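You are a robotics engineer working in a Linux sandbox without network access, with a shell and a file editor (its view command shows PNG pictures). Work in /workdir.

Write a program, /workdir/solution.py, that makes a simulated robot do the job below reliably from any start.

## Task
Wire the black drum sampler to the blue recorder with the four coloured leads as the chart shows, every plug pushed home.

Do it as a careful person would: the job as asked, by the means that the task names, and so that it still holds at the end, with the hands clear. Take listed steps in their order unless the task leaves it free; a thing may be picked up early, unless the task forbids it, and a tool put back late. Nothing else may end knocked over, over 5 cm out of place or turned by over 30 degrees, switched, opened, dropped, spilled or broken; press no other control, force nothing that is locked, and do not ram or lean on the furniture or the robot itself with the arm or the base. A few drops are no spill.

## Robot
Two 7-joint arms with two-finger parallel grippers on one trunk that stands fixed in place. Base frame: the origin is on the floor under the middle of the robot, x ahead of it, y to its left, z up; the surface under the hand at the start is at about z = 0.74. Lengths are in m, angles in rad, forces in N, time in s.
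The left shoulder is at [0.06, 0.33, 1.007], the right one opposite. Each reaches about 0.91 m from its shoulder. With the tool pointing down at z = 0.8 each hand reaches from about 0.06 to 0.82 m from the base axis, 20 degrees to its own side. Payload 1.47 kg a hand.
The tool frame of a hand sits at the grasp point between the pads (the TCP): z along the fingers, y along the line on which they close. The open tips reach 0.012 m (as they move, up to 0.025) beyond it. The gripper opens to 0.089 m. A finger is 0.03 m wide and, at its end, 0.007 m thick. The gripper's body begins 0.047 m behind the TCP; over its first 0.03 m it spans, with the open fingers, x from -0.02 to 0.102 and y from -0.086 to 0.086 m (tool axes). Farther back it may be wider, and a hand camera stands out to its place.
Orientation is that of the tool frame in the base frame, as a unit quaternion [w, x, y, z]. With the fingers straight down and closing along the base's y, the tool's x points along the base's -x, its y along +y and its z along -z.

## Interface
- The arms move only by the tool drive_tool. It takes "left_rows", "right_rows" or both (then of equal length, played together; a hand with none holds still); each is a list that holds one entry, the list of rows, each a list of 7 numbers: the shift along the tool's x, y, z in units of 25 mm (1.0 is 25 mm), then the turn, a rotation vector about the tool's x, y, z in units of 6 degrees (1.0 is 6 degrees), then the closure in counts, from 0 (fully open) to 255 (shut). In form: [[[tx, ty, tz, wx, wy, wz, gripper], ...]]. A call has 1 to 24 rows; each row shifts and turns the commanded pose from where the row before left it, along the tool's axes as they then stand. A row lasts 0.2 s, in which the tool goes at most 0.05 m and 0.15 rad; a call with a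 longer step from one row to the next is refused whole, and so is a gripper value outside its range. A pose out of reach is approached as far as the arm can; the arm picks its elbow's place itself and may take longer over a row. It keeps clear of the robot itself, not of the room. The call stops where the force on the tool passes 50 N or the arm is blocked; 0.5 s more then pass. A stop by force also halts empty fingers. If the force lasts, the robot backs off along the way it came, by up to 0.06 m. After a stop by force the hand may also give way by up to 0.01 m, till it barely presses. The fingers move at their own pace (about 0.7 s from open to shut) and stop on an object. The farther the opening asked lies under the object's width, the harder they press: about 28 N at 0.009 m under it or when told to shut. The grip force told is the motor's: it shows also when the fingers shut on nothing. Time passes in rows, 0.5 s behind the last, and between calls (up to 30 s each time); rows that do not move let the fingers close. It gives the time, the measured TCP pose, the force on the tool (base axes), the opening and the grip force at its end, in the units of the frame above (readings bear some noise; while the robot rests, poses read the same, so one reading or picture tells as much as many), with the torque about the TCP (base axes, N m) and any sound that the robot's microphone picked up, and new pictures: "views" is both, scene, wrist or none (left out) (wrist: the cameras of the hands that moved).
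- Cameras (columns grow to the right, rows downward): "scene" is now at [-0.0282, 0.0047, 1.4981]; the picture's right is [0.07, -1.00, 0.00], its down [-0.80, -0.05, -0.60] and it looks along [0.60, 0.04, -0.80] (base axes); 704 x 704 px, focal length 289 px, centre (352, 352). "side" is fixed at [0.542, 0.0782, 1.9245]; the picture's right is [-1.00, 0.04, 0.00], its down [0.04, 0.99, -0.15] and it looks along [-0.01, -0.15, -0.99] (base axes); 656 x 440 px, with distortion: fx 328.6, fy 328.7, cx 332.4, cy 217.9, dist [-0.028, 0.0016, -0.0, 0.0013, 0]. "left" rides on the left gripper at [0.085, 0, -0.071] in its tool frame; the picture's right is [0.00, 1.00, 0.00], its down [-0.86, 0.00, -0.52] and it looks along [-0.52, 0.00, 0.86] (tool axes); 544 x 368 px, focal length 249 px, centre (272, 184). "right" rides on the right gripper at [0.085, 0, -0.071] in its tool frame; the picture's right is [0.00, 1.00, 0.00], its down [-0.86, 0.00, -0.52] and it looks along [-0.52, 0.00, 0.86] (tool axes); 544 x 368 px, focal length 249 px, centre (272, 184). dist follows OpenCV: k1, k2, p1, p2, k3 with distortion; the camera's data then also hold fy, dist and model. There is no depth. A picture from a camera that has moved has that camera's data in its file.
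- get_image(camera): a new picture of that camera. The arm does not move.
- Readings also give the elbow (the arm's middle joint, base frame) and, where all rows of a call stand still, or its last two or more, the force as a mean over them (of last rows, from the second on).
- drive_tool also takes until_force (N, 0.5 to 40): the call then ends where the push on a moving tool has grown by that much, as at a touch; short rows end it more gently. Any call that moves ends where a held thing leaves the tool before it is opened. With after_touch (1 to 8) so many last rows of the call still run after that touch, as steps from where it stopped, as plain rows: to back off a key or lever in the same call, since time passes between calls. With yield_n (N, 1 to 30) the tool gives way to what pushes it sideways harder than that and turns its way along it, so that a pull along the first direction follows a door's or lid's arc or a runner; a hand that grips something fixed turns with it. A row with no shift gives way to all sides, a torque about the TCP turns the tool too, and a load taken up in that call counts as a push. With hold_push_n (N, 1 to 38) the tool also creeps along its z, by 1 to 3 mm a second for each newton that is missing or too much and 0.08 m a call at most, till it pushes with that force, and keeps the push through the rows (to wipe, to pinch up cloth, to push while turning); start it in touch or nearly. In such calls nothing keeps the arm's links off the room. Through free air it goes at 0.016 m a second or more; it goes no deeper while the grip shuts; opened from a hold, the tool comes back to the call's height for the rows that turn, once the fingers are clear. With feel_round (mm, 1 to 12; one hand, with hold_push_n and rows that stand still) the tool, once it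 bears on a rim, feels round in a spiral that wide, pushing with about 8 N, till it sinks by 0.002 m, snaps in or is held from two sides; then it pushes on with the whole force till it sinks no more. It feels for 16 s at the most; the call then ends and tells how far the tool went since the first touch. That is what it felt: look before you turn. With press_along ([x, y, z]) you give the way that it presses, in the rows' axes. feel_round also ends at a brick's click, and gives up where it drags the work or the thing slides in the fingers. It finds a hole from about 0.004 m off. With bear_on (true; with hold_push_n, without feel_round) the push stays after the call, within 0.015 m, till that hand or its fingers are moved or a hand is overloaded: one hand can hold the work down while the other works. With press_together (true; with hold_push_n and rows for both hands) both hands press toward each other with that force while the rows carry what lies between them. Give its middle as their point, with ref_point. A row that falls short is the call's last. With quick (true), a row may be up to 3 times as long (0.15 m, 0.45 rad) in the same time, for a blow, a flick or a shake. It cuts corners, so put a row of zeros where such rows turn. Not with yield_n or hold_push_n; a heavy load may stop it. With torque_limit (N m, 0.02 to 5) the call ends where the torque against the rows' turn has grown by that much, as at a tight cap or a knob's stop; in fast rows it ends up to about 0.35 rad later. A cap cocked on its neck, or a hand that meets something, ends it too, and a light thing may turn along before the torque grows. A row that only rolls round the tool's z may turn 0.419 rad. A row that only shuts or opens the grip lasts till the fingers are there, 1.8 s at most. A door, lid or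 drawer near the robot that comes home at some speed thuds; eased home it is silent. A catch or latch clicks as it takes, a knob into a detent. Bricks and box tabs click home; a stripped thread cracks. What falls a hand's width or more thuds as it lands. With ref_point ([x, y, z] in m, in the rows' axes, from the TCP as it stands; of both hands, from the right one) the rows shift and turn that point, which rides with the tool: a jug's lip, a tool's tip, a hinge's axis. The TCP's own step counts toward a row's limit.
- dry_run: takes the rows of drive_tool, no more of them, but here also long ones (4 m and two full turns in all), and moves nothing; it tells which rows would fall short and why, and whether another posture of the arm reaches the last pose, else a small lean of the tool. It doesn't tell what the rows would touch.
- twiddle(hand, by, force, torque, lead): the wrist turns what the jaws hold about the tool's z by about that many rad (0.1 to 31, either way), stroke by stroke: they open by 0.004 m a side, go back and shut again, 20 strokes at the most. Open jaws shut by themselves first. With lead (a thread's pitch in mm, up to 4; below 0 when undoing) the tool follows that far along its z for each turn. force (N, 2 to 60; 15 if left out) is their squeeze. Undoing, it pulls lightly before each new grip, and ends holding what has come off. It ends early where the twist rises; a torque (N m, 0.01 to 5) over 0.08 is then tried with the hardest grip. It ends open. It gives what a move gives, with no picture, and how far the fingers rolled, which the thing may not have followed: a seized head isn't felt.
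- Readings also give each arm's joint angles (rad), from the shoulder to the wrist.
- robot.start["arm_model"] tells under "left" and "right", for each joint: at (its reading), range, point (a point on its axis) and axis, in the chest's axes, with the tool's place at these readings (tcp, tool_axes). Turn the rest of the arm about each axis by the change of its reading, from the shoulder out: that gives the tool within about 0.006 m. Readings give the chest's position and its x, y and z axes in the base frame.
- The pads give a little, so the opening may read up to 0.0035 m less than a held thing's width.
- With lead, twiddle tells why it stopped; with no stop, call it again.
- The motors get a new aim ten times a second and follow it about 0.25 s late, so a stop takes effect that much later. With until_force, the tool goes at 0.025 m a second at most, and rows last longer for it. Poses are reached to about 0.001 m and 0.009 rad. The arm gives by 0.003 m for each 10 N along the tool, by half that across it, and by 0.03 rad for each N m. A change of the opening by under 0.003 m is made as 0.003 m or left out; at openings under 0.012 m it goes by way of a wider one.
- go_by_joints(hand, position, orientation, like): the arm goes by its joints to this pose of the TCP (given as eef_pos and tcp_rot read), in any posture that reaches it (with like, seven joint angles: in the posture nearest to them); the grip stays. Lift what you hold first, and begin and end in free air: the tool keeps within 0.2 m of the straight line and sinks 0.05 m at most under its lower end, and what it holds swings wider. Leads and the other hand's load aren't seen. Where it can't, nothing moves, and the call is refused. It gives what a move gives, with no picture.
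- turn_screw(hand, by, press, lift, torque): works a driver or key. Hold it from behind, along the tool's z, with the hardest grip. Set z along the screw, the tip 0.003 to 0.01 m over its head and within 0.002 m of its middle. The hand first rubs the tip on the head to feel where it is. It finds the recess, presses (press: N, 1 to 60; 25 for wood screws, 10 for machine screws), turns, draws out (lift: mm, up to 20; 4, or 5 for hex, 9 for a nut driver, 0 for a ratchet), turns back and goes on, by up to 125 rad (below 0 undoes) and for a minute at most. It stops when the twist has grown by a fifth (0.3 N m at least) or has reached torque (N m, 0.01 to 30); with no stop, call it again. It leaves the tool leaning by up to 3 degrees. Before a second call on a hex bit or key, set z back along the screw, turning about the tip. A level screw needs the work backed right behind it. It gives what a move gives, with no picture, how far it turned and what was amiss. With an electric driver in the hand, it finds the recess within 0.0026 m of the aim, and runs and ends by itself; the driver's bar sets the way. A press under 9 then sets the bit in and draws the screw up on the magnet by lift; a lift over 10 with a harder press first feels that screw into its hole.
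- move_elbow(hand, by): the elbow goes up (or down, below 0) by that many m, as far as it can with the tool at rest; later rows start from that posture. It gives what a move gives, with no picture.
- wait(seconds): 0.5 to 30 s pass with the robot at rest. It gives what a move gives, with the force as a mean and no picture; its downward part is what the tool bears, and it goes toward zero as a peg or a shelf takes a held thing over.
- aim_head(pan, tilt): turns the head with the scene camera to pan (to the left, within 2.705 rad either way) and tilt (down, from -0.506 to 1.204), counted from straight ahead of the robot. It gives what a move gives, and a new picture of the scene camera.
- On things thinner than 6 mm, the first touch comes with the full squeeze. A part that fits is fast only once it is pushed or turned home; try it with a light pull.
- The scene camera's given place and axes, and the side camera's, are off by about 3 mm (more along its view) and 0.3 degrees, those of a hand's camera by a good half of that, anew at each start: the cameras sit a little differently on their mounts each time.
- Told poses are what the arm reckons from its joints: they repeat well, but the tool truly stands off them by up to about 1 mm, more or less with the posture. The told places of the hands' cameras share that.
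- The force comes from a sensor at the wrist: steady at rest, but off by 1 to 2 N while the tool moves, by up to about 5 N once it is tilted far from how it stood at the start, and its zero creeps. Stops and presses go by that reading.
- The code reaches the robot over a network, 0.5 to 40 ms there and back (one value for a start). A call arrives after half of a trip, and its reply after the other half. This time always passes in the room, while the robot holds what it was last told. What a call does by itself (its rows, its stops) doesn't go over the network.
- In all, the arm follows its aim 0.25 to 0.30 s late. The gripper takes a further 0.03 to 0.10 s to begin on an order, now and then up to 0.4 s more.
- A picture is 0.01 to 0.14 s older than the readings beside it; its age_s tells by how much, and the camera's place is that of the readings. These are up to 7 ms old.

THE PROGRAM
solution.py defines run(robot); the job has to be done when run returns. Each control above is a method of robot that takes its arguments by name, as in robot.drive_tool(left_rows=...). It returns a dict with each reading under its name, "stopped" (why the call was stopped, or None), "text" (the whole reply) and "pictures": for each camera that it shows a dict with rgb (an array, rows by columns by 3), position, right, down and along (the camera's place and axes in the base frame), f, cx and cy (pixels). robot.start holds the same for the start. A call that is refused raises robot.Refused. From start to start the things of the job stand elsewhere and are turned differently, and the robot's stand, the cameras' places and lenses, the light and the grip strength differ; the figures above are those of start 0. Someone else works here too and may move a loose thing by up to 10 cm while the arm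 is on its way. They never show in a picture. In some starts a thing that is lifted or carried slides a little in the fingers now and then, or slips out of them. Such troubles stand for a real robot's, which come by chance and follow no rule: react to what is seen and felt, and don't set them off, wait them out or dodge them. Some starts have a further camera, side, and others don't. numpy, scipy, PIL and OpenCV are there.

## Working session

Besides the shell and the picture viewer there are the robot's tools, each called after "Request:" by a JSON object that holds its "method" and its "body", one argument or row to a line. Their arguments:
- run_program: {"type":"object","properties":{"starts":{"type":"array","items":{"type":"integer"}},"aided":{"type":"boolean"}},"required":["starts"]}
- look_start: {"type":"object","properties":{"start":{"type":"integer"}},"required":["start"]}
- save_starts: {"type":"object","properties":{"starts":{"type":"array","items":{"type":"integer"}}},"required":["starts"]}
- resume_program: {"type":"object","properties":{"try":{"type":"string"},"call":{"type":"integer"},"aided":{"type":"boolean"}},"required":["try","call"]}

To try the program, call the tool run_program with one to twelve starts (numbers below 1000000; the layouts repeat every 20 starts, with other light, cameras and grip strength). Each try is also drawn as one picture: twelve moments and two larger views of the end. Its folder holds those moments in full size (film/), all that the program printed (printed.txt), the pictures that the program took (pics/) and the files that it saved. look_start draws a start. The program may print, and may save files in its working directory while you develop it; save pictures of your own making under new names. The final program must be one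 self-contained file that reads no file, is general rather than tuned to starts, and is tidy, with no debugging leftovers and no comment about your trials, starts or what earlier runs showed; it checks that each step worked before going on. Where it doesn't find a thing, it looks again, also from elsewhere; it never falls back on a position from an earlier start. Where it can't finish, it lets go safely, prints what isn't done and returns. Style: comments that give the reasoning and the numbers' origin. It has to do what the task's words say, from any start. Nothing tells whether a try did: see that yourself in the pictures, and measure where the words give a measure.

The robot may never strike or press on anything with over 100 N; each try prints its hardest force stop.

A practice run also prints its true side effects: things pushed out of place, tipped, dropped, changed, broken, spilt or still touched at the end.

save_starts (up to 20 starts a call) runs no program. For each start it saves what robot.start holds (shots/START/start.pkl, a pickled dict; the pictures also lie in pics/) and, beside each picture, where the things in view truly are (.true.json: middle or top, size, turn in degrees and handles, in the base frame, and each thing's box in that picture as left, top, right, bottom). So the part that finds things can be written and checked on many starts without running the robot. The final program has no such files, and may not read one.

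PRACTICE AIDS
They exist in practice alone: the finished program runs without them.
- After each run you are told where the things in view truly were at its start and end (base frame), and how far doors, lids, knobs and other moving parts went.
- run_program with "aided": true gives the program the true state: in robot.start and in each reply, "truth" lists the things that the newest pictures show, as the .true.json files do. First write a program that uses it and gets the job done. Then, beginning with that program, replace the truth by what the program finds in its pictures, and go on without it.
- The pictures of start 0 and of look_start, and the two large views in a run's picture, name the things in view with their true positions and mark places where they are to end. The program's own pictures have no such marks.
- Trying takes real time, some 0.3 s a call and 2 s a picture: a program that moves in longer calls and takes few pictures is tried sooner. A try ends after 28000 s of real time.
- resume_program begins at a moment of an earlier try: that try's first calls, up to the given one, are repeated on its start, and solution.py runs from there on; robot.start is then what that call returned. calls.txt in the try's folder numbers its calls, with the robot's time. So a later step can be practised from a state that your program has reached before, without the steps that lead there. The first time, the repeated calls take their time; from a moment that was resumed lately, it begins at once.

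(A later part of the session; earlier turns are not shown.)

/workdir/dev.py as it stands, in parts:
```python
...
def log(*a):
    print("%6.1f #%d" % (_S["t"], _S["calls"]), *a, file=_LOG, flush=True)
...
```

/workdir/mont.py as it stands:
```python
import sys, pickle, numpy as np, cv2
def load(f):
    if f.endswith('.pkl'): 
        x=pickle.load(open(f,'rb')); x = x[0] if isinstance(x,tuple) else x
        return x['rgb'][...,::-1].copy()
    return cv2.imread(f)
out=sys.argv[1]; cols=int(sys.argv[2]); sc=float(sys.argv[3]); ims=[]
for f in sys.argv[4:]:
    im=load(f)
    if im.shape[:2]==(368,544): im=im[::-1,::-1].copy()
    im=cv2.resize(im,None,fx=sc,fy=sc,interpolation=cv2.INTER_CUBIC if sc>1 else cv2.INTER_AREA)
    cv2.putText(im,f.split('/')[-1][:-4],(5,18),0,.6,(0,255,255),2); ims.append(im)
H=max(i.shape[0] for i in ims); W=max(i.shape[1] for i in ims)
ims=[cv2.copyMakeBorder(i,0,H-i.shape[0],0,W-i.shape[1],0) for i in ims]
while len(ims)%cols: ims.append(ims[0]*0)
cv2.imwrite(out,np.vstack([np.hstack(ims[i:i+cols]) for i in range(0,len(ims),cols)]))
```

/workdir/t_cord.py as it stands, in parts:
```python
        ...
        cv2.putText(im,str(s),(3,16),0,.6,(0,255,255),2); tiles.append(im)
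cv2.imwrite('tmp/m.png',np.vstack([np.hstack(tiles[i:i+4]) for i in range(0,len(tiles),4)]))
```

Request:
{"method": "run_program", "body": {
  "starts": [0,2,4,7,8,10],
  "aided": true
}}

```text
start 0: the program ran to its end; ended at 672 s after 430 calls; force stops 0; side effects: none; picture: runs/015_start0/film.png
truly, at the start (base frame, m): red lead middle [0.407, 0.349, 0.743]; red plug middle [0.52, 0.443, 0.747], turned -61.0 degrees; red plug middle [0.547, 0.395, 0.747], turned -61.0 degrees; yellow lead middle [0.619, -0.226, 0.743]; yellow plug middle [0.767, -0.251, 0.747], turned -125.0 degrees; yellow plug middle [0.735, -0.296, 0.747], turned -125.0 degrees; green lead middle [0.478, 0.213, 0.743]; green plug middle [0.604, 0.289, 0.747], turned -70.0 degrees; green plug middle [0.624, 0.237, 0.747], turned -70.0 degrees; white lead middle [0.573, -0.373, 0.743]; white plug middle [0.72, -0.386, 0.747], turned -106.0 degrees; white plug middle [0.705, -0.44, 0.747], turned -106.0 degrees; wiring chart middle [0.822, 0.107, 0.873], turned -92.0 degrees
truly, at the end (base frame, m): red lead middle [0.492, 0.022, 0.766]; red plug middle [0.583, -0.125, 0.785], turned -91.0 degrees; red plug middle [0.583, 0.165, 0.785], turned -89.0 degrees; yellow lead middle [0.461, 0.046, 0.766]; yellow plug middle [0.583, -0.045, 0.785], turned -90.0 degrees; yellow plug middle [0.583, 0.125, 0.785], turned -90.0 degrees; green lead middle [0.469, -0.038, 0.781]; green plug middle [0.583, -0.165, 0.785], turned -91.0 degrees; green plug middle [0.583, 0.085, 0.785], turned -90.0 degrees; white lead middle [0.457, -0.019, 0.762]; white plug middle [0.583, -0.085, 0.785], turned -90.0 degrees; white plug middle [0.583, 0.045, 0.785], turned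 -90.0 degrees; black pickup middle [0.466, -0.66, 0.755], turned -90.0 degrees; gold pickup middle [0.466, -0.75, 0.755], turned -90.0 degrees; pickup ring middle [0.576, -0.66, 0.744], turned -90.0 degrees; pickup ring middle [0.576, -0.75, 0.744], turned -90.0 degrees
green lead: no way was found to take the plug
yellow lead: no way was found to take the plug

start 2: the program ran to its end; ended at 674 s after 447 calls; force stops 0; side effects: none; picture: runs/015_start2/film.png
truly, at the start (base frame, m): red lead middle [0.443, 0.352, 0.743]; red plug middle [0.589, 0.369, 0.747], turned -94.0 degrees; red plug middle [0.585, 0.313, 0.747], turned -94.0 degrees; yellow lead middle [0.405, -0.24, 0.743]; yellow plug middle [0.55, -0.269, 0.747], turned -112.0 degrees; yellow plug middle [0.529, -0.321, 0.747], turned -112.0 degrees; green lead middle [0.417, 0.186, 0.743]; green plug middle [0.558, 0.226, 0.747], turned -85.0 degrees; green plug middle [0.563, 0.171, 0.747], turned -85.0 degrees; white lead middle [0.538, -0.354, 0.743]; white plug middle [0.672, -0.29, 0.747], turned -103.0 degrees; white plug middle [0.659, -0.344, 0.747], turned -103.0 degrees; wiring chart middle [0.778, 0.075, 0.873], turned -90.0 degrees
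truly, at the end (base frame, m): red lead middle [0.434, -0.028, 0.775]; red plug middle [0.533, -0.175, 0.785], turned -90.0 degrees; red plug middle [0.533, 0.115, 0.785], turned -89.0 degrees; yellow lead middle [0.418, -0.013, 0.758]; yellow plug middle [0.533, -0.095, 0.785], turned -90.0 degrees; yellow plug middle [0.533, 0.075, 0.785], turned -90.0 degrees; green lead middle [0.416, -0.079, 0.775]; green plug middle [0.533, -0.215, 0.785], turned -91.0 degrees; green plug middle [0.533, 0.035, 0.785], turned -90.0 degrees; white lead middle [0.403, -0.083, 0.791]; white plug middle [0.533, -0.135, 0.785], turned -90.0 degrees; white plug middle [0.533, -0.005, 0.785], turned -90.0 degrees; black pickup middle [0.416, -0.71, 0.755], turned -90.0 degrees; pickup ring middle [0.526, -0.71, 0.744], turned -90.0 degrees; gold pickup middle [0.416, -0.8, 0.755], turned -90.0 degrees; pickup ring middle [0.526, -0.8, 0.744], turned -90.0 degrees
truly, parts that move: second window handle turns from 0 (shut) to 90 (open) degrees: 0 at the start, 0 to 0 on the way, 0 at the end
green lead: no way was found to take the plug
white lead: no way was found to take the plug

start 4: the program ran to its end; ended at 610 s after 372 calls; force stops 0; side effects: none; picture: runs/015_start4/film.png
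truly, at the start (base frame, m): red lead middle [0.418, 0.379, 0.743]; red plug middle [0.564, 0.396, 0.747], turned -94.0 degrees; red plug middle [0.56, 0.341, 0.747], turned -94.0 degrees; yellow lead middle [0.569, -0.245, 0.743]; yellow plug middle [0.711, -0.209, 0.747], turned -87.0 degrees; yellow plug middle [0.715, -0.265, 0.747], turned -87.0 degrees; green lead middle [0.389, 0.275, 0.743]; green plug middle [0.535, 0.291, 0.747], turned -95.0 degrees; green plug middle [0.531, 0.235, 0.747], turned -95.0 degrees; white lead middle [0.454, -0.363, 0.743]; white plug middle [0.598, -0.396, 0.747], turned -114.0 degrees; white plug middle [0.575, -0.447, 0.747], turned -114.0 degrees; black pickup middle [0.416, -0.66, 0.755], turned -90.0 degrees; gold pickup middle [0.416, -0.75, 0.755], turned -90.0 degrees; pickup ring middle [0.526, -0.66, 0.744], turned -90.0 degrees; pickup ring middle [0.526, -0.75, 0.744], turned -90.0 degrees
truly, at the end (base frame, m): red lead middle [0.434, 0.026, 0.771]; red plug middle [0.533, -0.125, 0.785], turned -91.0 degrees; red plug middle [0.533, 0.165, 0.785], turned -90.0 degrees; yellow lead middle [0.408, 0.032, 0.772]; yellow plug middle [0.533, -0.045, 0.785], turned -90.0 degrees; yellow plug middle [0.533, 0.125, 0.785], turned -90.0 degrees; green lead middle [0.431, -0.041, 0.765]; green plug middle [0.533, -0.165, 0.785], turned -91.0 degrees; green plug middle [0.533, 0.085, 0.785], turned -89.0 degrees; white lead middle [0.409, -0.008, 0.768]; white plug middle [0.533, -0.085, 0.785], turned -90.0 degrees; white plug middle [0.533, 0.045, 0.785], turned -90.0 degrees; black pickup middle [0.416, -0.66, 0.755], turned -90.0 degrees; pickup ring middle [0.526, -0.66, 0.744], turned -90.0 degrees; gold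 pickup middle [0.416, -0.75, 0.755], turned -90.0 degrees; pickup ring middle [0.526, -0.75, 0.744], turned -90.0 degrees
truly, parts that move: second window handle turns from 0 (shut) to 90 (open) degrees: 0 at the start, 0 to 0 on the way, 0 at the end
yellow lead: no way was found to take the plug

start 7: the program ran to its end; ended at 2031 s after 1676 calls; force stops 1, the hardest at 62 N; side effects: none; picture: runs/015_start7/film.png
truly, at the start (base frame, m): red lead middle [0.585, 0.25, 0.744]; red plug middle [0.703, 0.338, 0.747], turned -64.0 degrees; red plug middle [0.728, 0.288, 0.747], turned -64.0 degrees; yellow lead middle [0.457, -0.369, 0.744]; yellow plug middle [0.597, -0.328, 0.747], turned -85.0 degrees; yellow plug middle [0.604, -0.383, 0.747], turned -85.0 degrees; green lead middle [0.459, 0.21, 0.743]; green plug middle [0.604, 0.185, 0.747], turned -111.0 degrees; green plug middle [0.584, 0.132, 0.747], turned -111.0 degrees; white lead middle [0.591, -0.405, 0.743]; white plug middle [0.738, -0.414, 0.747], turned -105.0 degrees; white plug middle [0.724, -0.468, 0.747], turned -105.0 degrees
truly, at the end (base frame, m): red lead middle [0.429, -0.045, 0.745]; red plug middle [0.462, 0.094, 0.747], turned -23.0 degrees; red plug middle [0.479, 0.083, 0.747], turned -29.0 degrees; yellow lead middle [0.471, -0.009, 0.769]; yellow plug middle [0.583, -0.144, 0.785], turned -91.0 degrees; yellow plug middle [0.578, 0.025, 0.785], turned -89.0 degrees; green lead middle [0.486, -0.135, 0.765]; green plug middle [0.583, -0.265, 0.785], turned -91.0 degrees; green plug middle [0.583, -0.015, 0.785], turned -90.0 degrees; white lead middle [0.455, -0.119, 0.764]; white plug middle [0.583, -0.185, 0.785], turned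 -90.0 degrees; white plug middle [0.583, -0.055, 0.785], turned -90.0 degrees; black pickup middle [0.466, -0.76, 0.755], turned -90.0 degrees; pickup ring middle [0.576, -0.76, 0.744], turned -90.0 degrees; gold pickup middle [0.466, -0.85, 0.755], turned -90.0 degrees; pickup ring middle [0.576, -0.85, 0.744], turned -90.0 degrees
yellow lead: the fingers did not get down to the table
green lead: the fingers did not get down to the table
green lead: the fingers did not get down to the table
green lead: the left hand did not get where it should: stopped in row 10 (left hand): the held thing left the tool; the commanded pose is now the measured one
red lead: the fingers did not shut on the barrel alone
red lead: the fingers did not get down to the table
red lead: the fingers did not get down to the table
red lead: no plug was found
red lead: no plug was found
red lead: no plug was found
red lead: no plug was found
red lead: no plug was found
red lead: no plug was found
red lead: no plug was found
red lead: no plug was found
red lead: no plug was found
Not done: the red lead is not in the sampler.
Not done: the red lead is not in the recorder.

start 8: the program ran to its end; ended at 622 s after 375 calls; force stops 0; side effects: none; picture: runs/015_start8/film.png
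truly, at the start (base frame, m): red lead middle [0.302, 0.339, 0.742]; red plug middle [0.446, 0.37, 0.747], turned -89.0 degrees; red plug middle [0.447, 0.315, 0.747], turned -89.0 degrees; yellow lead middle [0.547, -0.321, 0.743]; yellow plug middle [0.643, -0.209, 0.747], turned -52.0 degrees; yellow plug middle [0.678, -0.253, 0.747], turned -52.0 degrees; green lead middle [0.415, 0.359, 0.744]; green plug middle [0.557, 0.385, 0.747], turned -87.0 degrees; green plug middle [0.56, 0.329, 0.747], turned -87.0 degrees; white lead middle [0.378, -0.402, 0.743]; white plug middle [0.48, -0.295, 0.747], turned -55.0 degrees; white plug middle [0.512, -0.341, 0.747], turned -54.0 degrees; wiring chart middle [0.734, 0.188, 0.873], turned -90.0 degrees
truly, at the end (base frame, m): red lead middle [0.383, 0.075, 0.771]; red plug middle [0.483, -0.075, 0.785], turned -90.0 degrees; red plug middle [0.483, 0.215, 0.785], turned -90.0 degrees; yellow lead middle [0.357, 0.08, 0.772]; yellow plug middle [0.483, 0.005, 0.785], turned -90.0 degrees; yellow plug middle [0.483, 0.175, 0.785], turned -89.0 degrees; green lead middle [0.384, 0.014, 0.764]; green plug middle [0.483, -0.115, 0.785], turned -91.0 degrees; green plug middle [0.483, 0.135, 0.785], turned -90.0 degrees; white lead middle [0.358, 0.04, 0.769]; white plug middle [0.483, -0.035, 0.785], turned -90.0 degrees; white plug middle [0.483, 0.095, 0.785], turned -90.0 degrees; black pickup middle [0.366, -0.61, 0.755], turned -90.0 degrees; pickup ring middle [0.476, -0.61, 0.744], turned -90.0 degrees; gold pickup middle [0.366, -0.7, 0.755], turned -90.0 degrees; pickup ring middle [0.476, -0.7, 0.744], turned -90.0 degrees
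truly, parts that move: second window handle turns from 0 (shut) to 90 (open) degrees: 0 at the start, 0 to 0 on the way, 0 at the end
red lead: the fingers shut on nothing

start 10: the program ran to its end; ended at 1653 s after 1424 calls; force stops 0; side effects: none; picture: runs/015_start10/film.png
truly, at the start (base frame, m): red lead middle [0.53, 0.584, 0.737]; red plug middle [0.672, 0.543, 0.747], turned -118.0 degrees; red plug middle [0.645, 0.494, 0.747], turned -119.0 degrees; yellow lead middle [0.486, -0.222, 0.742]; yellow plug middle [0.607, -0.139, 0.747], turned -67.0 degrees; yellow plug middle [0.629, -0.19, 0.747], turned -67.0 degrees; green lead middle [0.62, 0.396, 0.743]; green plug middle [0.764, 0.423, 0.747], turned -90.0 degrees; green plug middle [0.764, 0.367, 0.747], turned -90.0 degrees; white lead middle [0.759, -0.26, 0.743]; white plug middle [0.853, -0.146, 0.747], turned -50.0 degrees; white plug middle [0.888, -0.189, 0.747], turned -50.0 degrees
truly, at the end (base frame, m): red lead middle [0.49, 0.267, 0.69]; red plug middle [0.45, 0.273, 0.471], turned 2.0 degrees; red plug middle [0.683, 0.265, 0.785], turned -90.0 degrees; yellow lead middle [0.566, 0.144, 0.76]; yellow plug middle [0.683, 0.055, 0.785], turned -90.0 degrees; yellow plug middle [0.683, 0.225, 0.785], turned -90.0 degrees; green lead middle [0.581, 0.06, 0.764]; green plug middle [0.683, -0.064, 0.785], turned -91.0 degrees; green plug middle [0.683, 0.185, 0.785], turned -90.0 degrees; white lead middle [0.556, 0.08, 0.762]; white plug middle [0.683, 0.015, 0.785], turned -90.0 degrees; white plug middle [0.683, 0.145, 0.785], turned -90.0 degrees; black pickup middle [0.566, -0.56, 0.755], turned -90.0 degrees; gold pickup middle [0.566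, -0.65, 0.755], turned -90.0 degrees; pickup ring middle [0.676, -0.56, 0.744], turned -90.0 degrees; pickup ring middle [0.676, -0.65, 0.744], turned -90.0 degrees
red lead: no plug was found
red lead: no plug was found
red lead: no plug was found
red lead: no plug was found
red lead: no plug was found
red lead: no plug was found
red lead: no plug was found
white lead: no way was found to take the plug
red lead: no plug was found
red lead: no plug was found
red lead: no plug was found
red lead: no plug was found
red lead: no plug was found
red lead: no plug was found
red lead: no plug was found
Not done: the red lead is not in the recorder.
```

```bash
cd /workdir; cat > brief.sh <<'E'
#!/bin/bash
grep -E "Insertion|Draw|drawn|draw gap|TROUBLE|moved|felt table at [2-9]|felt table at [0-9][0-9]|STOP|dry run|FEEL|pushed F|gap 0.01[0-25-9]|known|END|reseat|RESEAT|$2" runs/$1/log.txt | sed -e 's/np.float64//; s/array//g; s/Insertion/Ins/; s/TROUBLE \([a-z]*\) /TROUBLE /; s/ 0.045//; s/skew 0 pitch 0 //' | cut -c1-150
E
chmod +x brief.sh; ./brief.sh 015_start7 "stands out" | awk '!/no plug was/' ; echo; ./brief.sh 015_start10 NOTHING| awk '!/no plug was/' | head -30
```

```text
  46.2 #38 known [2, 2, 2, 2]
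  46.2 #39 yellow recorder Ins right at [-0.002 -0.227] 0.11 skew 0 pitch 0.28  0.0
  93.4 #68   stands out -0.0006816129288345976 True
 102.3 #75 yellow sampler Draw right at [-0.002 -0.277] -0.37 skew 0.7 pitch 0 behind 0.03 
 116.1 #86   draw gap 0.0041
 118.7 #87   drawn False 0.0041 expect [-0.041 -0.282] -0.37
 125.5 #95 yellow sampler Ins right at [-0.034 -0.244] -0.57  0.0
 134.5 #101   felt table at 3.6 True
 134.5 #101 TROUBLE the fingers did not get down to the table
 143.2 #109 yellow sampler Draw right at [-0.034 -0.244] -0.56 behind 0.03 
 156.0 #118   draw gap 0.0041
 158.6 #119   drawn False 0.0041 expect [-0.068 -0.224] -0.56
 165.7 #127 yellow sampler Ins right at [-0.068 -0.223] -0.56  0.0
 220.8 #160   stands out -0.002130748537186037 True
 227.0 #163 green sampler Ins left at [-0.015  0.235] -0.36  0.0
 283.0 #203   stands out 0.0009232383264635609 True
 292.9 #210 green recorder Draw left at [0.003 0.289] -0.21 behind 0.08 
 305.4 #218   draw gap 0.0041
 308.1 #219   drawn False 0.0041 expect [-0.037  0.29 ] -0.21
 314.9 #227 green recorder Draw left at [-0.035  0.306] 0.05 behind 0.06 
 329.3 #238   draw gap 0.0041
 332.0 #239   drawn False 0.0041 expect [-0.075  0.3  ] 0.05
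 338.8 #247 green recorder Draw left at [-0.073  0.301] 0.15 behind 0.06 
 352.3 #257   draw gap 0.0041
 355.0 #258   drawn False 0.0041 expect [-0.099  0.27 ] 0.15
 362.4 #266 green recorder Ins 1 left at [-0.099  0.273] 0.23  -0.5
 371.7 #273   felt table at 4.5 True
 371.7 #273 TROUBLE the fingers did not get down to the table
 382.6 #281 green recorder Draw 1 left at [-0.099  0.273] 0.22  
 394.5 #290   felt table at 4.6 True
 396.2 #292   draw gap 0.0135
 398.9 #293   drawn False 0.0135 expect [-0.138  0.264] 0.22
 406.6 #301 green recorder Ins 1 left at [-0.137  0.27 ] 0.61  -0.5
 415.7 #307   felt table at 4.5 True
 415.7 #307 TROUBLE the fingers did not get down to the table
 424.9 #315 green recorder Draw left at [-0.138  0.27 ] 0.62 behind 0.05 
 438.7 #324   draw gap 0.0041
 441.3 #325   drawn False 0.0041 expect [-0.132  0.231] 0.62
 448.7 #333 green recorder Ins 1 left at [-0.138  0.239] 0.75  -0.5
 484.1 #347    > STOP stopped in row 10 (left hand): the held thing left the tool; the commanded pose is now the measured one
 505.1 #351 TROUBLE the left hand did not get where it should: stopped in row 10 (left hand): the held thing left the tool; the commanded pose is now 
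 515.7 #360 green recorder Draw left at [-0.134  0.247] 1.01 behind 0.03 
 531.7 #371   draw gap 0.0035
 535.5 #372   drawn False 0.0035 expect [-0.125  0.317] 1.01
 542.9 #380 green recorder Ins left at [-0.113  0.308] 0.84  -0.5
 606.7 #419   stands out None True
 612.0 #422 red sampler Ins left at [-0.102  0.151] -1.1  0.0
 617.1 #425   moved
 626.8 #431 red sampler Draw 1 right at [-0.063  0.094] 0.38 behind 0.05 
 641.5 #441   felt table at 3.9 True
 643.4 #443   draw gap 0.0041
 645.4 #444   drawn True 0.0041 expect [-0.085 -0.241] -1.22
 650.5 #448 white recorder Ins right at [ 0.107 -0.287] -0.26  0.0
 709.8 #483   stands out -0.0009252826235089072 True
 718.2 #490 white sampler Ins right at [-0.002 -0.333] -0.45  0.0
 776.5 #522   stands out -0.00247805466206219 True
 792.2 #530 red sampler Draw 1 right at [-0.067  0.092] 0.48 behind 0.03 
 806.2 #539   draw gap 0.0035
 808.1 #540   drawn True 0.0035 expect [-0.078 -0.223] -1.12
 822.1 #549 red sampler Draw 1 left at [-0.069  0.092] 0.59 behind 0.05 
 836.0 #558   felt table at 4.5 True
 837.7 #560   draw gap 0.0041
 844.5 #561   drawn True 0.0041 expect [-0.091  0.262] -0.21
 850.8 #564    > STOP stopped in row 7 (left hand): the force on the tool passed its limit at 62 N (the readings are from after the stop); the command
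 933.2 #641 red sampler Draw left at [-0.105  0.203] 0.96 behind 0.16 
 948.5 #650   draw gap 0.0041
 951.1 #651   drawn False 0.0041 expect [-0.1    0.163] 0.96
1031.2 #728 red sampler Ins 1 right at [-0.15   0.124] -2.02  0.0
1045.1 #736 TROUBLE the fingers did not shut on the barrel alone
1132.1 #816 red sampler Ins 1 left at [-0.107  0.167] 0.69  0.0
1143.3 #824   felt table at 18.3 True
1143.3 #824 TROUBLE the fingers did not get down to the table
1225.6 #903 red sampler Draw 1 left at [-0.108  0.166] 0.7  
1233.7 #908   felt table at 18.7 True
1233.7 #908 TROUBLE the fingers did not get down to the table
1316.7 #987 red sampler Draw 1 left at [-0.109  0.166] 0.71 behind 0.03 
1328.5 #994   felt table at 5.6 True
1330.5 #996   draw gap 0.0032
1334.6 #997   drawn True 0.0032 expect [-0.13   0.233] 0.71
2031.4 #1676 END

  51.4 #38 known [2, 2, 2, 2]
  51.4 #39 yellow recorder Ins right at [-0.091 -0.24 ] 0.39  0.25
 111.1 #80 yellow sampler Ins right at [-0.073 -0.281] -0.65 skew 0 pitch 0.28  0.5
 181.1 #124 green sampler Ins left at [0.066 0.267] 0.01  0.0
 242.7 #161 green recorder Ins left at [-0.001  0.313] 0.42  -0.25
 311.8 #198 red sampler Ins left at [-0.052  0.397] -0.45 skew 0.2 pitch 0  0.0
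 922.5 #758   dry run fails
 922.5 #759   dry run fails
 922.5 #760   dry run fails
 922.5 #761   dry run fails
 922.5 #762   dry run fails
 922.5 #763   dry run fails
 922.5 #764   dry run fails
 922.5 #765   dry run fails
 922.5 #766   dry run fails
 922.5 #767   dry run fails
 922.5 #768   dry run fails
 922.5 #769   dry run fails
 922.5 #770   dry run fails
 922.5 #771   dry run fails
 922.5 #772   dry run fails
 922.5 #773   dry run fails
 922.5 #774   dry run fails
 922.5 #775   dry run fails
 922.5 #776   dry run fails
 922.5 #777   dry run fails
 922.5 #778   dry run fails
 922.5 #779   dry run fails
 922.5 #780   dry run fails
 922.5 #781   dry run fails
```

```bash
cd /workdir && cat > pic.py <<'E'
import sys, glob, os, subprocess
# pic.py run cols scale t1 t2 ... : the program's pictures nearest before these times
import json
run=sys.argv[1]; fs=[]
P=sorted((json.load(open(f))['time_s'] if 'time_s' in json.load(open(f)) else json.load(open(f.replace('.json','.true.json')))['time_s'],f[:-5]+'.png') for f in glob.glob(f'runs/{run}/pics/*.json') if 'true' not in f and ('left' in f or 'right' in f))
for t in map(float,sys.argv[4:]): fs.append(max(p for p in P if p[0]<=t+0.06)[1])
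print([os.path.basename(f) for f in fs]); subprocess.run(['python3','mont.py','tmp/m.png',sys.argv[2],sys.argv[3]]+fs)
E
ls runs/015_start7/pics | sed -n 20,24p; cat runs/015_start7/pics/010_right.json | head -c 600; sed -n 560,566p runs/015_start7/calls.txt | cut -c1-200; grep -n "home true\|ready true" runs/015_start7/log.txt | cut -c1-140; grep -m2 "dry_run" runs/015_start10/log.txt | cut -c1-260;  ./brief.sh 015_start10 NOTHING| awk '!/no plug was|dry run/' | tail -8
```

```text
026_left.png
031_left.json
031_left.png
034_left.json
034_left.png
{"position": [0.3913, -0.1913, 0.9374], "right": [-0.0058, 1.0, 0.0028], "down": [0.6246, 0.0015, 0.781], "along": [0.7809, 0.0063, -0.6246], "f": 249.4, "cx": 272.0, "cy": 184.0, "age_s": 0.035}560 837.7 s drive_tool
561 844.5 s drive_tool
562 846.0 s drive_tool
563 847.8 s drive_tool
564 850.8 s drive_tool
565 850.8 s dry_run
566 853.0 s drive_tool
7:  78.0 #53    ready true [0.543, -0.144, 0.786] true-model [ 0.6 -0.2  0.7] yaw 0.0 tilt 90 gap 0.014
22:  93.4 #68    home true [0.583, -0.145, 0.785] true-model [  8.5  -0.2 -32.6] yaw 0.0 tilt 90 gap 0.0235
41: 205.1 #145    ready true [0.542, 0.026, 0.786] true-model [0.3 0.4 1. ] yaw 0.0 tilt 90 gap 0.014
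57: 220.8 #160    home true [0.583, 0.025, 0.785] true-model [  0.3  -0.3 -33.7] yaw 0.0 tilt 89 gap 0.0243
63: 263.6 #183    ready true [0.544, -0.017, 0.783] true-model [ 0.8  0.4 -0.7] yaw 0.0 tilt 90 gap 0.0135
81: 283.0 #203    home true [0.583, -0.015, 0.785] true-model [  0.2  -0.7 -35.9] yaw 0.0 tilt 89 gap 0.0243
131: 584.5 #396    ready true [0.545, -0.266, 0.785] true-model [ 0.6 -0.1 -0.3] yaw 0.0 tilt 90 gap 0.0135
152: 606.7 #419    home true [0.583, -0.265, 0.785] true-model [ -1.6 -17.5 -31.3] yaw 0.0 tilt 90 gap 0.0243
164: 692.9 #466    ready true [0.541, -0.184, 0.785] true-model [-1.4 -0.2  0.3] yaw 0.0 tilt 90 gap 0.014
179: 709.8 #483    home true [0.583, -0.185, 0.785] true-model [ -1.9   1.1 -37.7] yaw 0.0 tilt 89 gap 0.0243
185: 759.9 #506    ready true [0.54, -0.054, 0.786] true-model [-1.3  0.2  0.9] yaw 0.0 tilt 90 gap 0.0135
202: 776.5 #522    home true [0.583, -0.055, 0.785] true-model [ -2.6  -0.2 -34. ] yaw 0.0 tilt 89 gap 0.0243
 922.5 #758    > dry_run right hand would fall short: row 2, 3, 4, 5, 6, 7, 8 (row 2: joint 7 at its end (1 is at the shoulder); short by 0.047 m and 0.122 rad; another posture of the arm reaches the last pose)
 922.5 #759    > dry_run right hand would fall short: row 2, 3, 4, 5 (row 2: joint 7 at its end (1 is at the shoulder); short by 0.02 m and 0.052 rad; another posture of the arm reaches the last pose)
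 311.8 #198 red sampler Ins left at [-0.052  0.397] -0.45 skew 0.2 pitch 0  0.0
 928.7 #784 TROUBLE no way was found to take the plug
 934.8 #799 white recorder Draw right at [ 0.159 -0.249] 0.63 skew 3.14 pitch 0 behind 0.11 
 952.3 #809   draw gap 0.004
 955.0 #810   drawn False 0.004 expect [ 0.127 -0.272] 0.63
 965.4 #819 white recorder Ins right at [ 0.125 -0.271] 0.65 skew -0.2 pitch 0.28  0.0
1034.1 #861 white sampler Ins right at [ 0.044 -0.298] -0.33  0.5
1653.2 #1424 END
```

```bash
cd /workdir && wc -l src/*.py dev.py && cat src/a_head.py src/b_view.py
```

```text
   69 src/a_head.py
   66 src/b_view.py
  185 src/c_boxes.py
   62 src/d_shapes.py
  159 src/e_plugs.py
   52 src/e_view_in_hand.py
  134 src/f_hand.py
  205 src/g_plan.py
  431 src/h_job.py
   40 dev.py
 1403 total
"""Wires the drum sampler to the recorder with four leads, as the chart on the table shows.

The head camera finds the recorder; the hand cameras then measure the jacks and read the chart.
Each plug is found on the table, gripped by its barrel, measured in the fingers, pushed into its
jack until it stands against the panel, and checked.  A plug that can't be gripped where it lies
is first drawn into the open by its cord.  Lengths are in m, angles in rad, forces in N.
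"""
import functools
import itertools
from collections import namedtuple

import cv2
import numpy as np
from scipy import ndimage
from scipy.optimize import least_squares
from scipy.spatial import ConvexHull
from scipy.spatial.transform import Rotation

# ---------------------------------------------------------------------------------------------
# Sizes of the things.  The table's height is the task's; the rest was measured in the hand
# cameras' pictures and by touch.
TABLE_Z = 0.74
JACK_Z = TABLE_Z + 0.045        # the jacks' axes
JACK_PITCH = 0.040
RING_R, HOLE_R = 0.0085, 0.004  # the bright ring round a jack, and the dark disc in it
BOX_WIDTH, BOX_DEPTH, BOX_TOP = 0.170, 0.092, TABLE_Z + 0.082
BOX_SPACING = 0.21              # middle to middle; only used to aim the first look
CHART_WIDTH, CHART_HEIGHT, CHART_LEAN = 0.42, 0.265, 0.45
BAR_LENGTH = 0.203

# A plug, along its axis from the tail where the cord leaves it: black strain relief, coloured
# barrel, metal pin.
RELIEF_END, BARREL_END, PLUG_LENGTH = 0.013, 0.047, 0.076
PIN_LENGTH = PLUG_LENGTH - BARREL_END
BARREL_MIDDLE = (RELIEF_END + BARREL_END) / 2
BARREL_R, RELIEF_R, CORD_R = 0.007, 0.0042, 0.002
CORD_LENGTH, CORD_STEP = 0.42, 0.008
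PLUG_Z = TABLE_Z + BARREL_R     # axis of a plug that lies on the table
BOXES = ("sampler", "recorder")
COLOURS = ("red", "yellow", "green", "white")
TINT_RANGE = {"red": (0.08, 0.35), "yellow": (0.12, 0.4), "green": (0.05, 0.25)}
PAINT = {"red": (1, -1, 0), "yellow": (1, 0, -1), "green": (-1, 1, 0), "white": (1, 0, 0)}
PLUG_SCORE = 0.42

TIP_Z = 0.0247                  # the nearly shut fingertips beyond the TCP, felt on the table
FINGER_HALF = 0.016
SAFE_Z = BOX_TOP + 0.085

X, Y, Z = np.eye(3)


def heading(yaw):
    """The level unit vector at this angle from the base's x."""
    return np.array([np.cos(yaw), np.sin(yaw), 0.0])


def bearing(vector):
    return np.arctan2(vector[1], vector[0])


def wrap(angle):
    return (angle + np.pi) % (2 * np.pi) - np.pi


def ramp(value, low, high):
    """0 at low and beyond, 1 at high and beyond, a straight line between."""
    return np.clip((value - low) / (high - low), 0.0, 1.0)


# ---------------------------------------------------------------------------------------------
# Pictures

class View:
    """A picture with its camera's place, white-balanced on the grey table."""

    def __init__(self, picture):
        self.position = np.array(picture["position"], float)
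        self.axes = np.array([picture[k] for k in ("right", "down", "along")], float)
        self.f = picture["f"]
        self.centre = np.array([picture["cx"], picture["cy"]]) - 0.5
        self.rgb = picture["rgb"].astype(np.float32)
        self.rgb /= self._cast()

    def _cast(self):
        """The commonest tint among the well-lit pixels: that of the table, walls and chart."""
        pixels = cv2.blur(self.rgb, (5, 5))[::4, ::4].reshape(-1, 3) + 1
        pixels = pixels[(pixels[:, 1] > 0.7 * np.median(pixels[:, 1])) & (pixels.max(1) < 250)]
        if len(pixels) == 0:
            return np.ones(3, np.float32)
        tint = np.log(pixels / pixels[:, 1:2])
        middle = np.zeros(3)
        for reach in (0.45, 0.25, 0.15):
            near = np.linalg.norm(tint - middle, axis=1) < reach
            if near.any():
                middle = np.median(tint[near], axis=0)
        return np.exp(middle).astype(np.float32)

    def project(self, points):
        local = (np.asarray(points) - self.position) @ self.axes.T
        return self.centre + self.f * local[..., :2] / np.maximum(local[..., 2:], 1e-3)

    def on_level(self, pixels, z):
        """Where the rays of these pixels meet the level plane at z."""
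        flat = (np.asarray(pixels, float) - self.centre) / self.f
        rays = flat @ self.axes[:2] + self.axes[2]
        return self.position + rays * (z - self.position[2]) / rays[..., 2:]

    def sees(self, points):
        pixels = self.project(points)
        return np.all((pixels > 1) & (pixels < np.array(self.rgb.shape[1::-1]) - 2), axis=-1)

    def sample(self, points):
        """The colours seen at these points (any array of them)."""
        pixels = self.project(points).astype(np.float32)
        grid = pixels if pixels.ndim == 3 else pixels.reshape(1, -1, 2)
        colours = cv2.remap(self.rgb, grid, None, cv2.INTER_LINEAR, borderMode=cv2.BORDER_REPLICATE)
        return colours.reshape(*pixels.shape[:-1], 3)


def plane_grid(middle, across, down, width, height, step):
    """Points of a rectangle in space, as the rows and columns of a straightened picture."""
    u = np.arange(-width / 2, width / 2 + step / 2, step)
    v = np.arange(-height / 2, height / 2 + step / 2, step)
    return middle + u[None, :, None] * across + v[:, None, None] * down


def tints(rgb):
    """How red, yellow, green and blue each colour is: about 0 for grey, 0.3 to 0.7 for a lead."""
    red, green, blue = np.moveaxis(rgb, -1, 0) / (rgb.max(-1) + 12.0)
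    return {"red": red - green - np.abs(green - blue),
            "yellow": green - blue - 1.5 * np.maximum(np.abs(red - green - 0.15) - 0.12, 0.0),
            "green": green - np.maximum(red, blue),
            "blue": blue - red}
```

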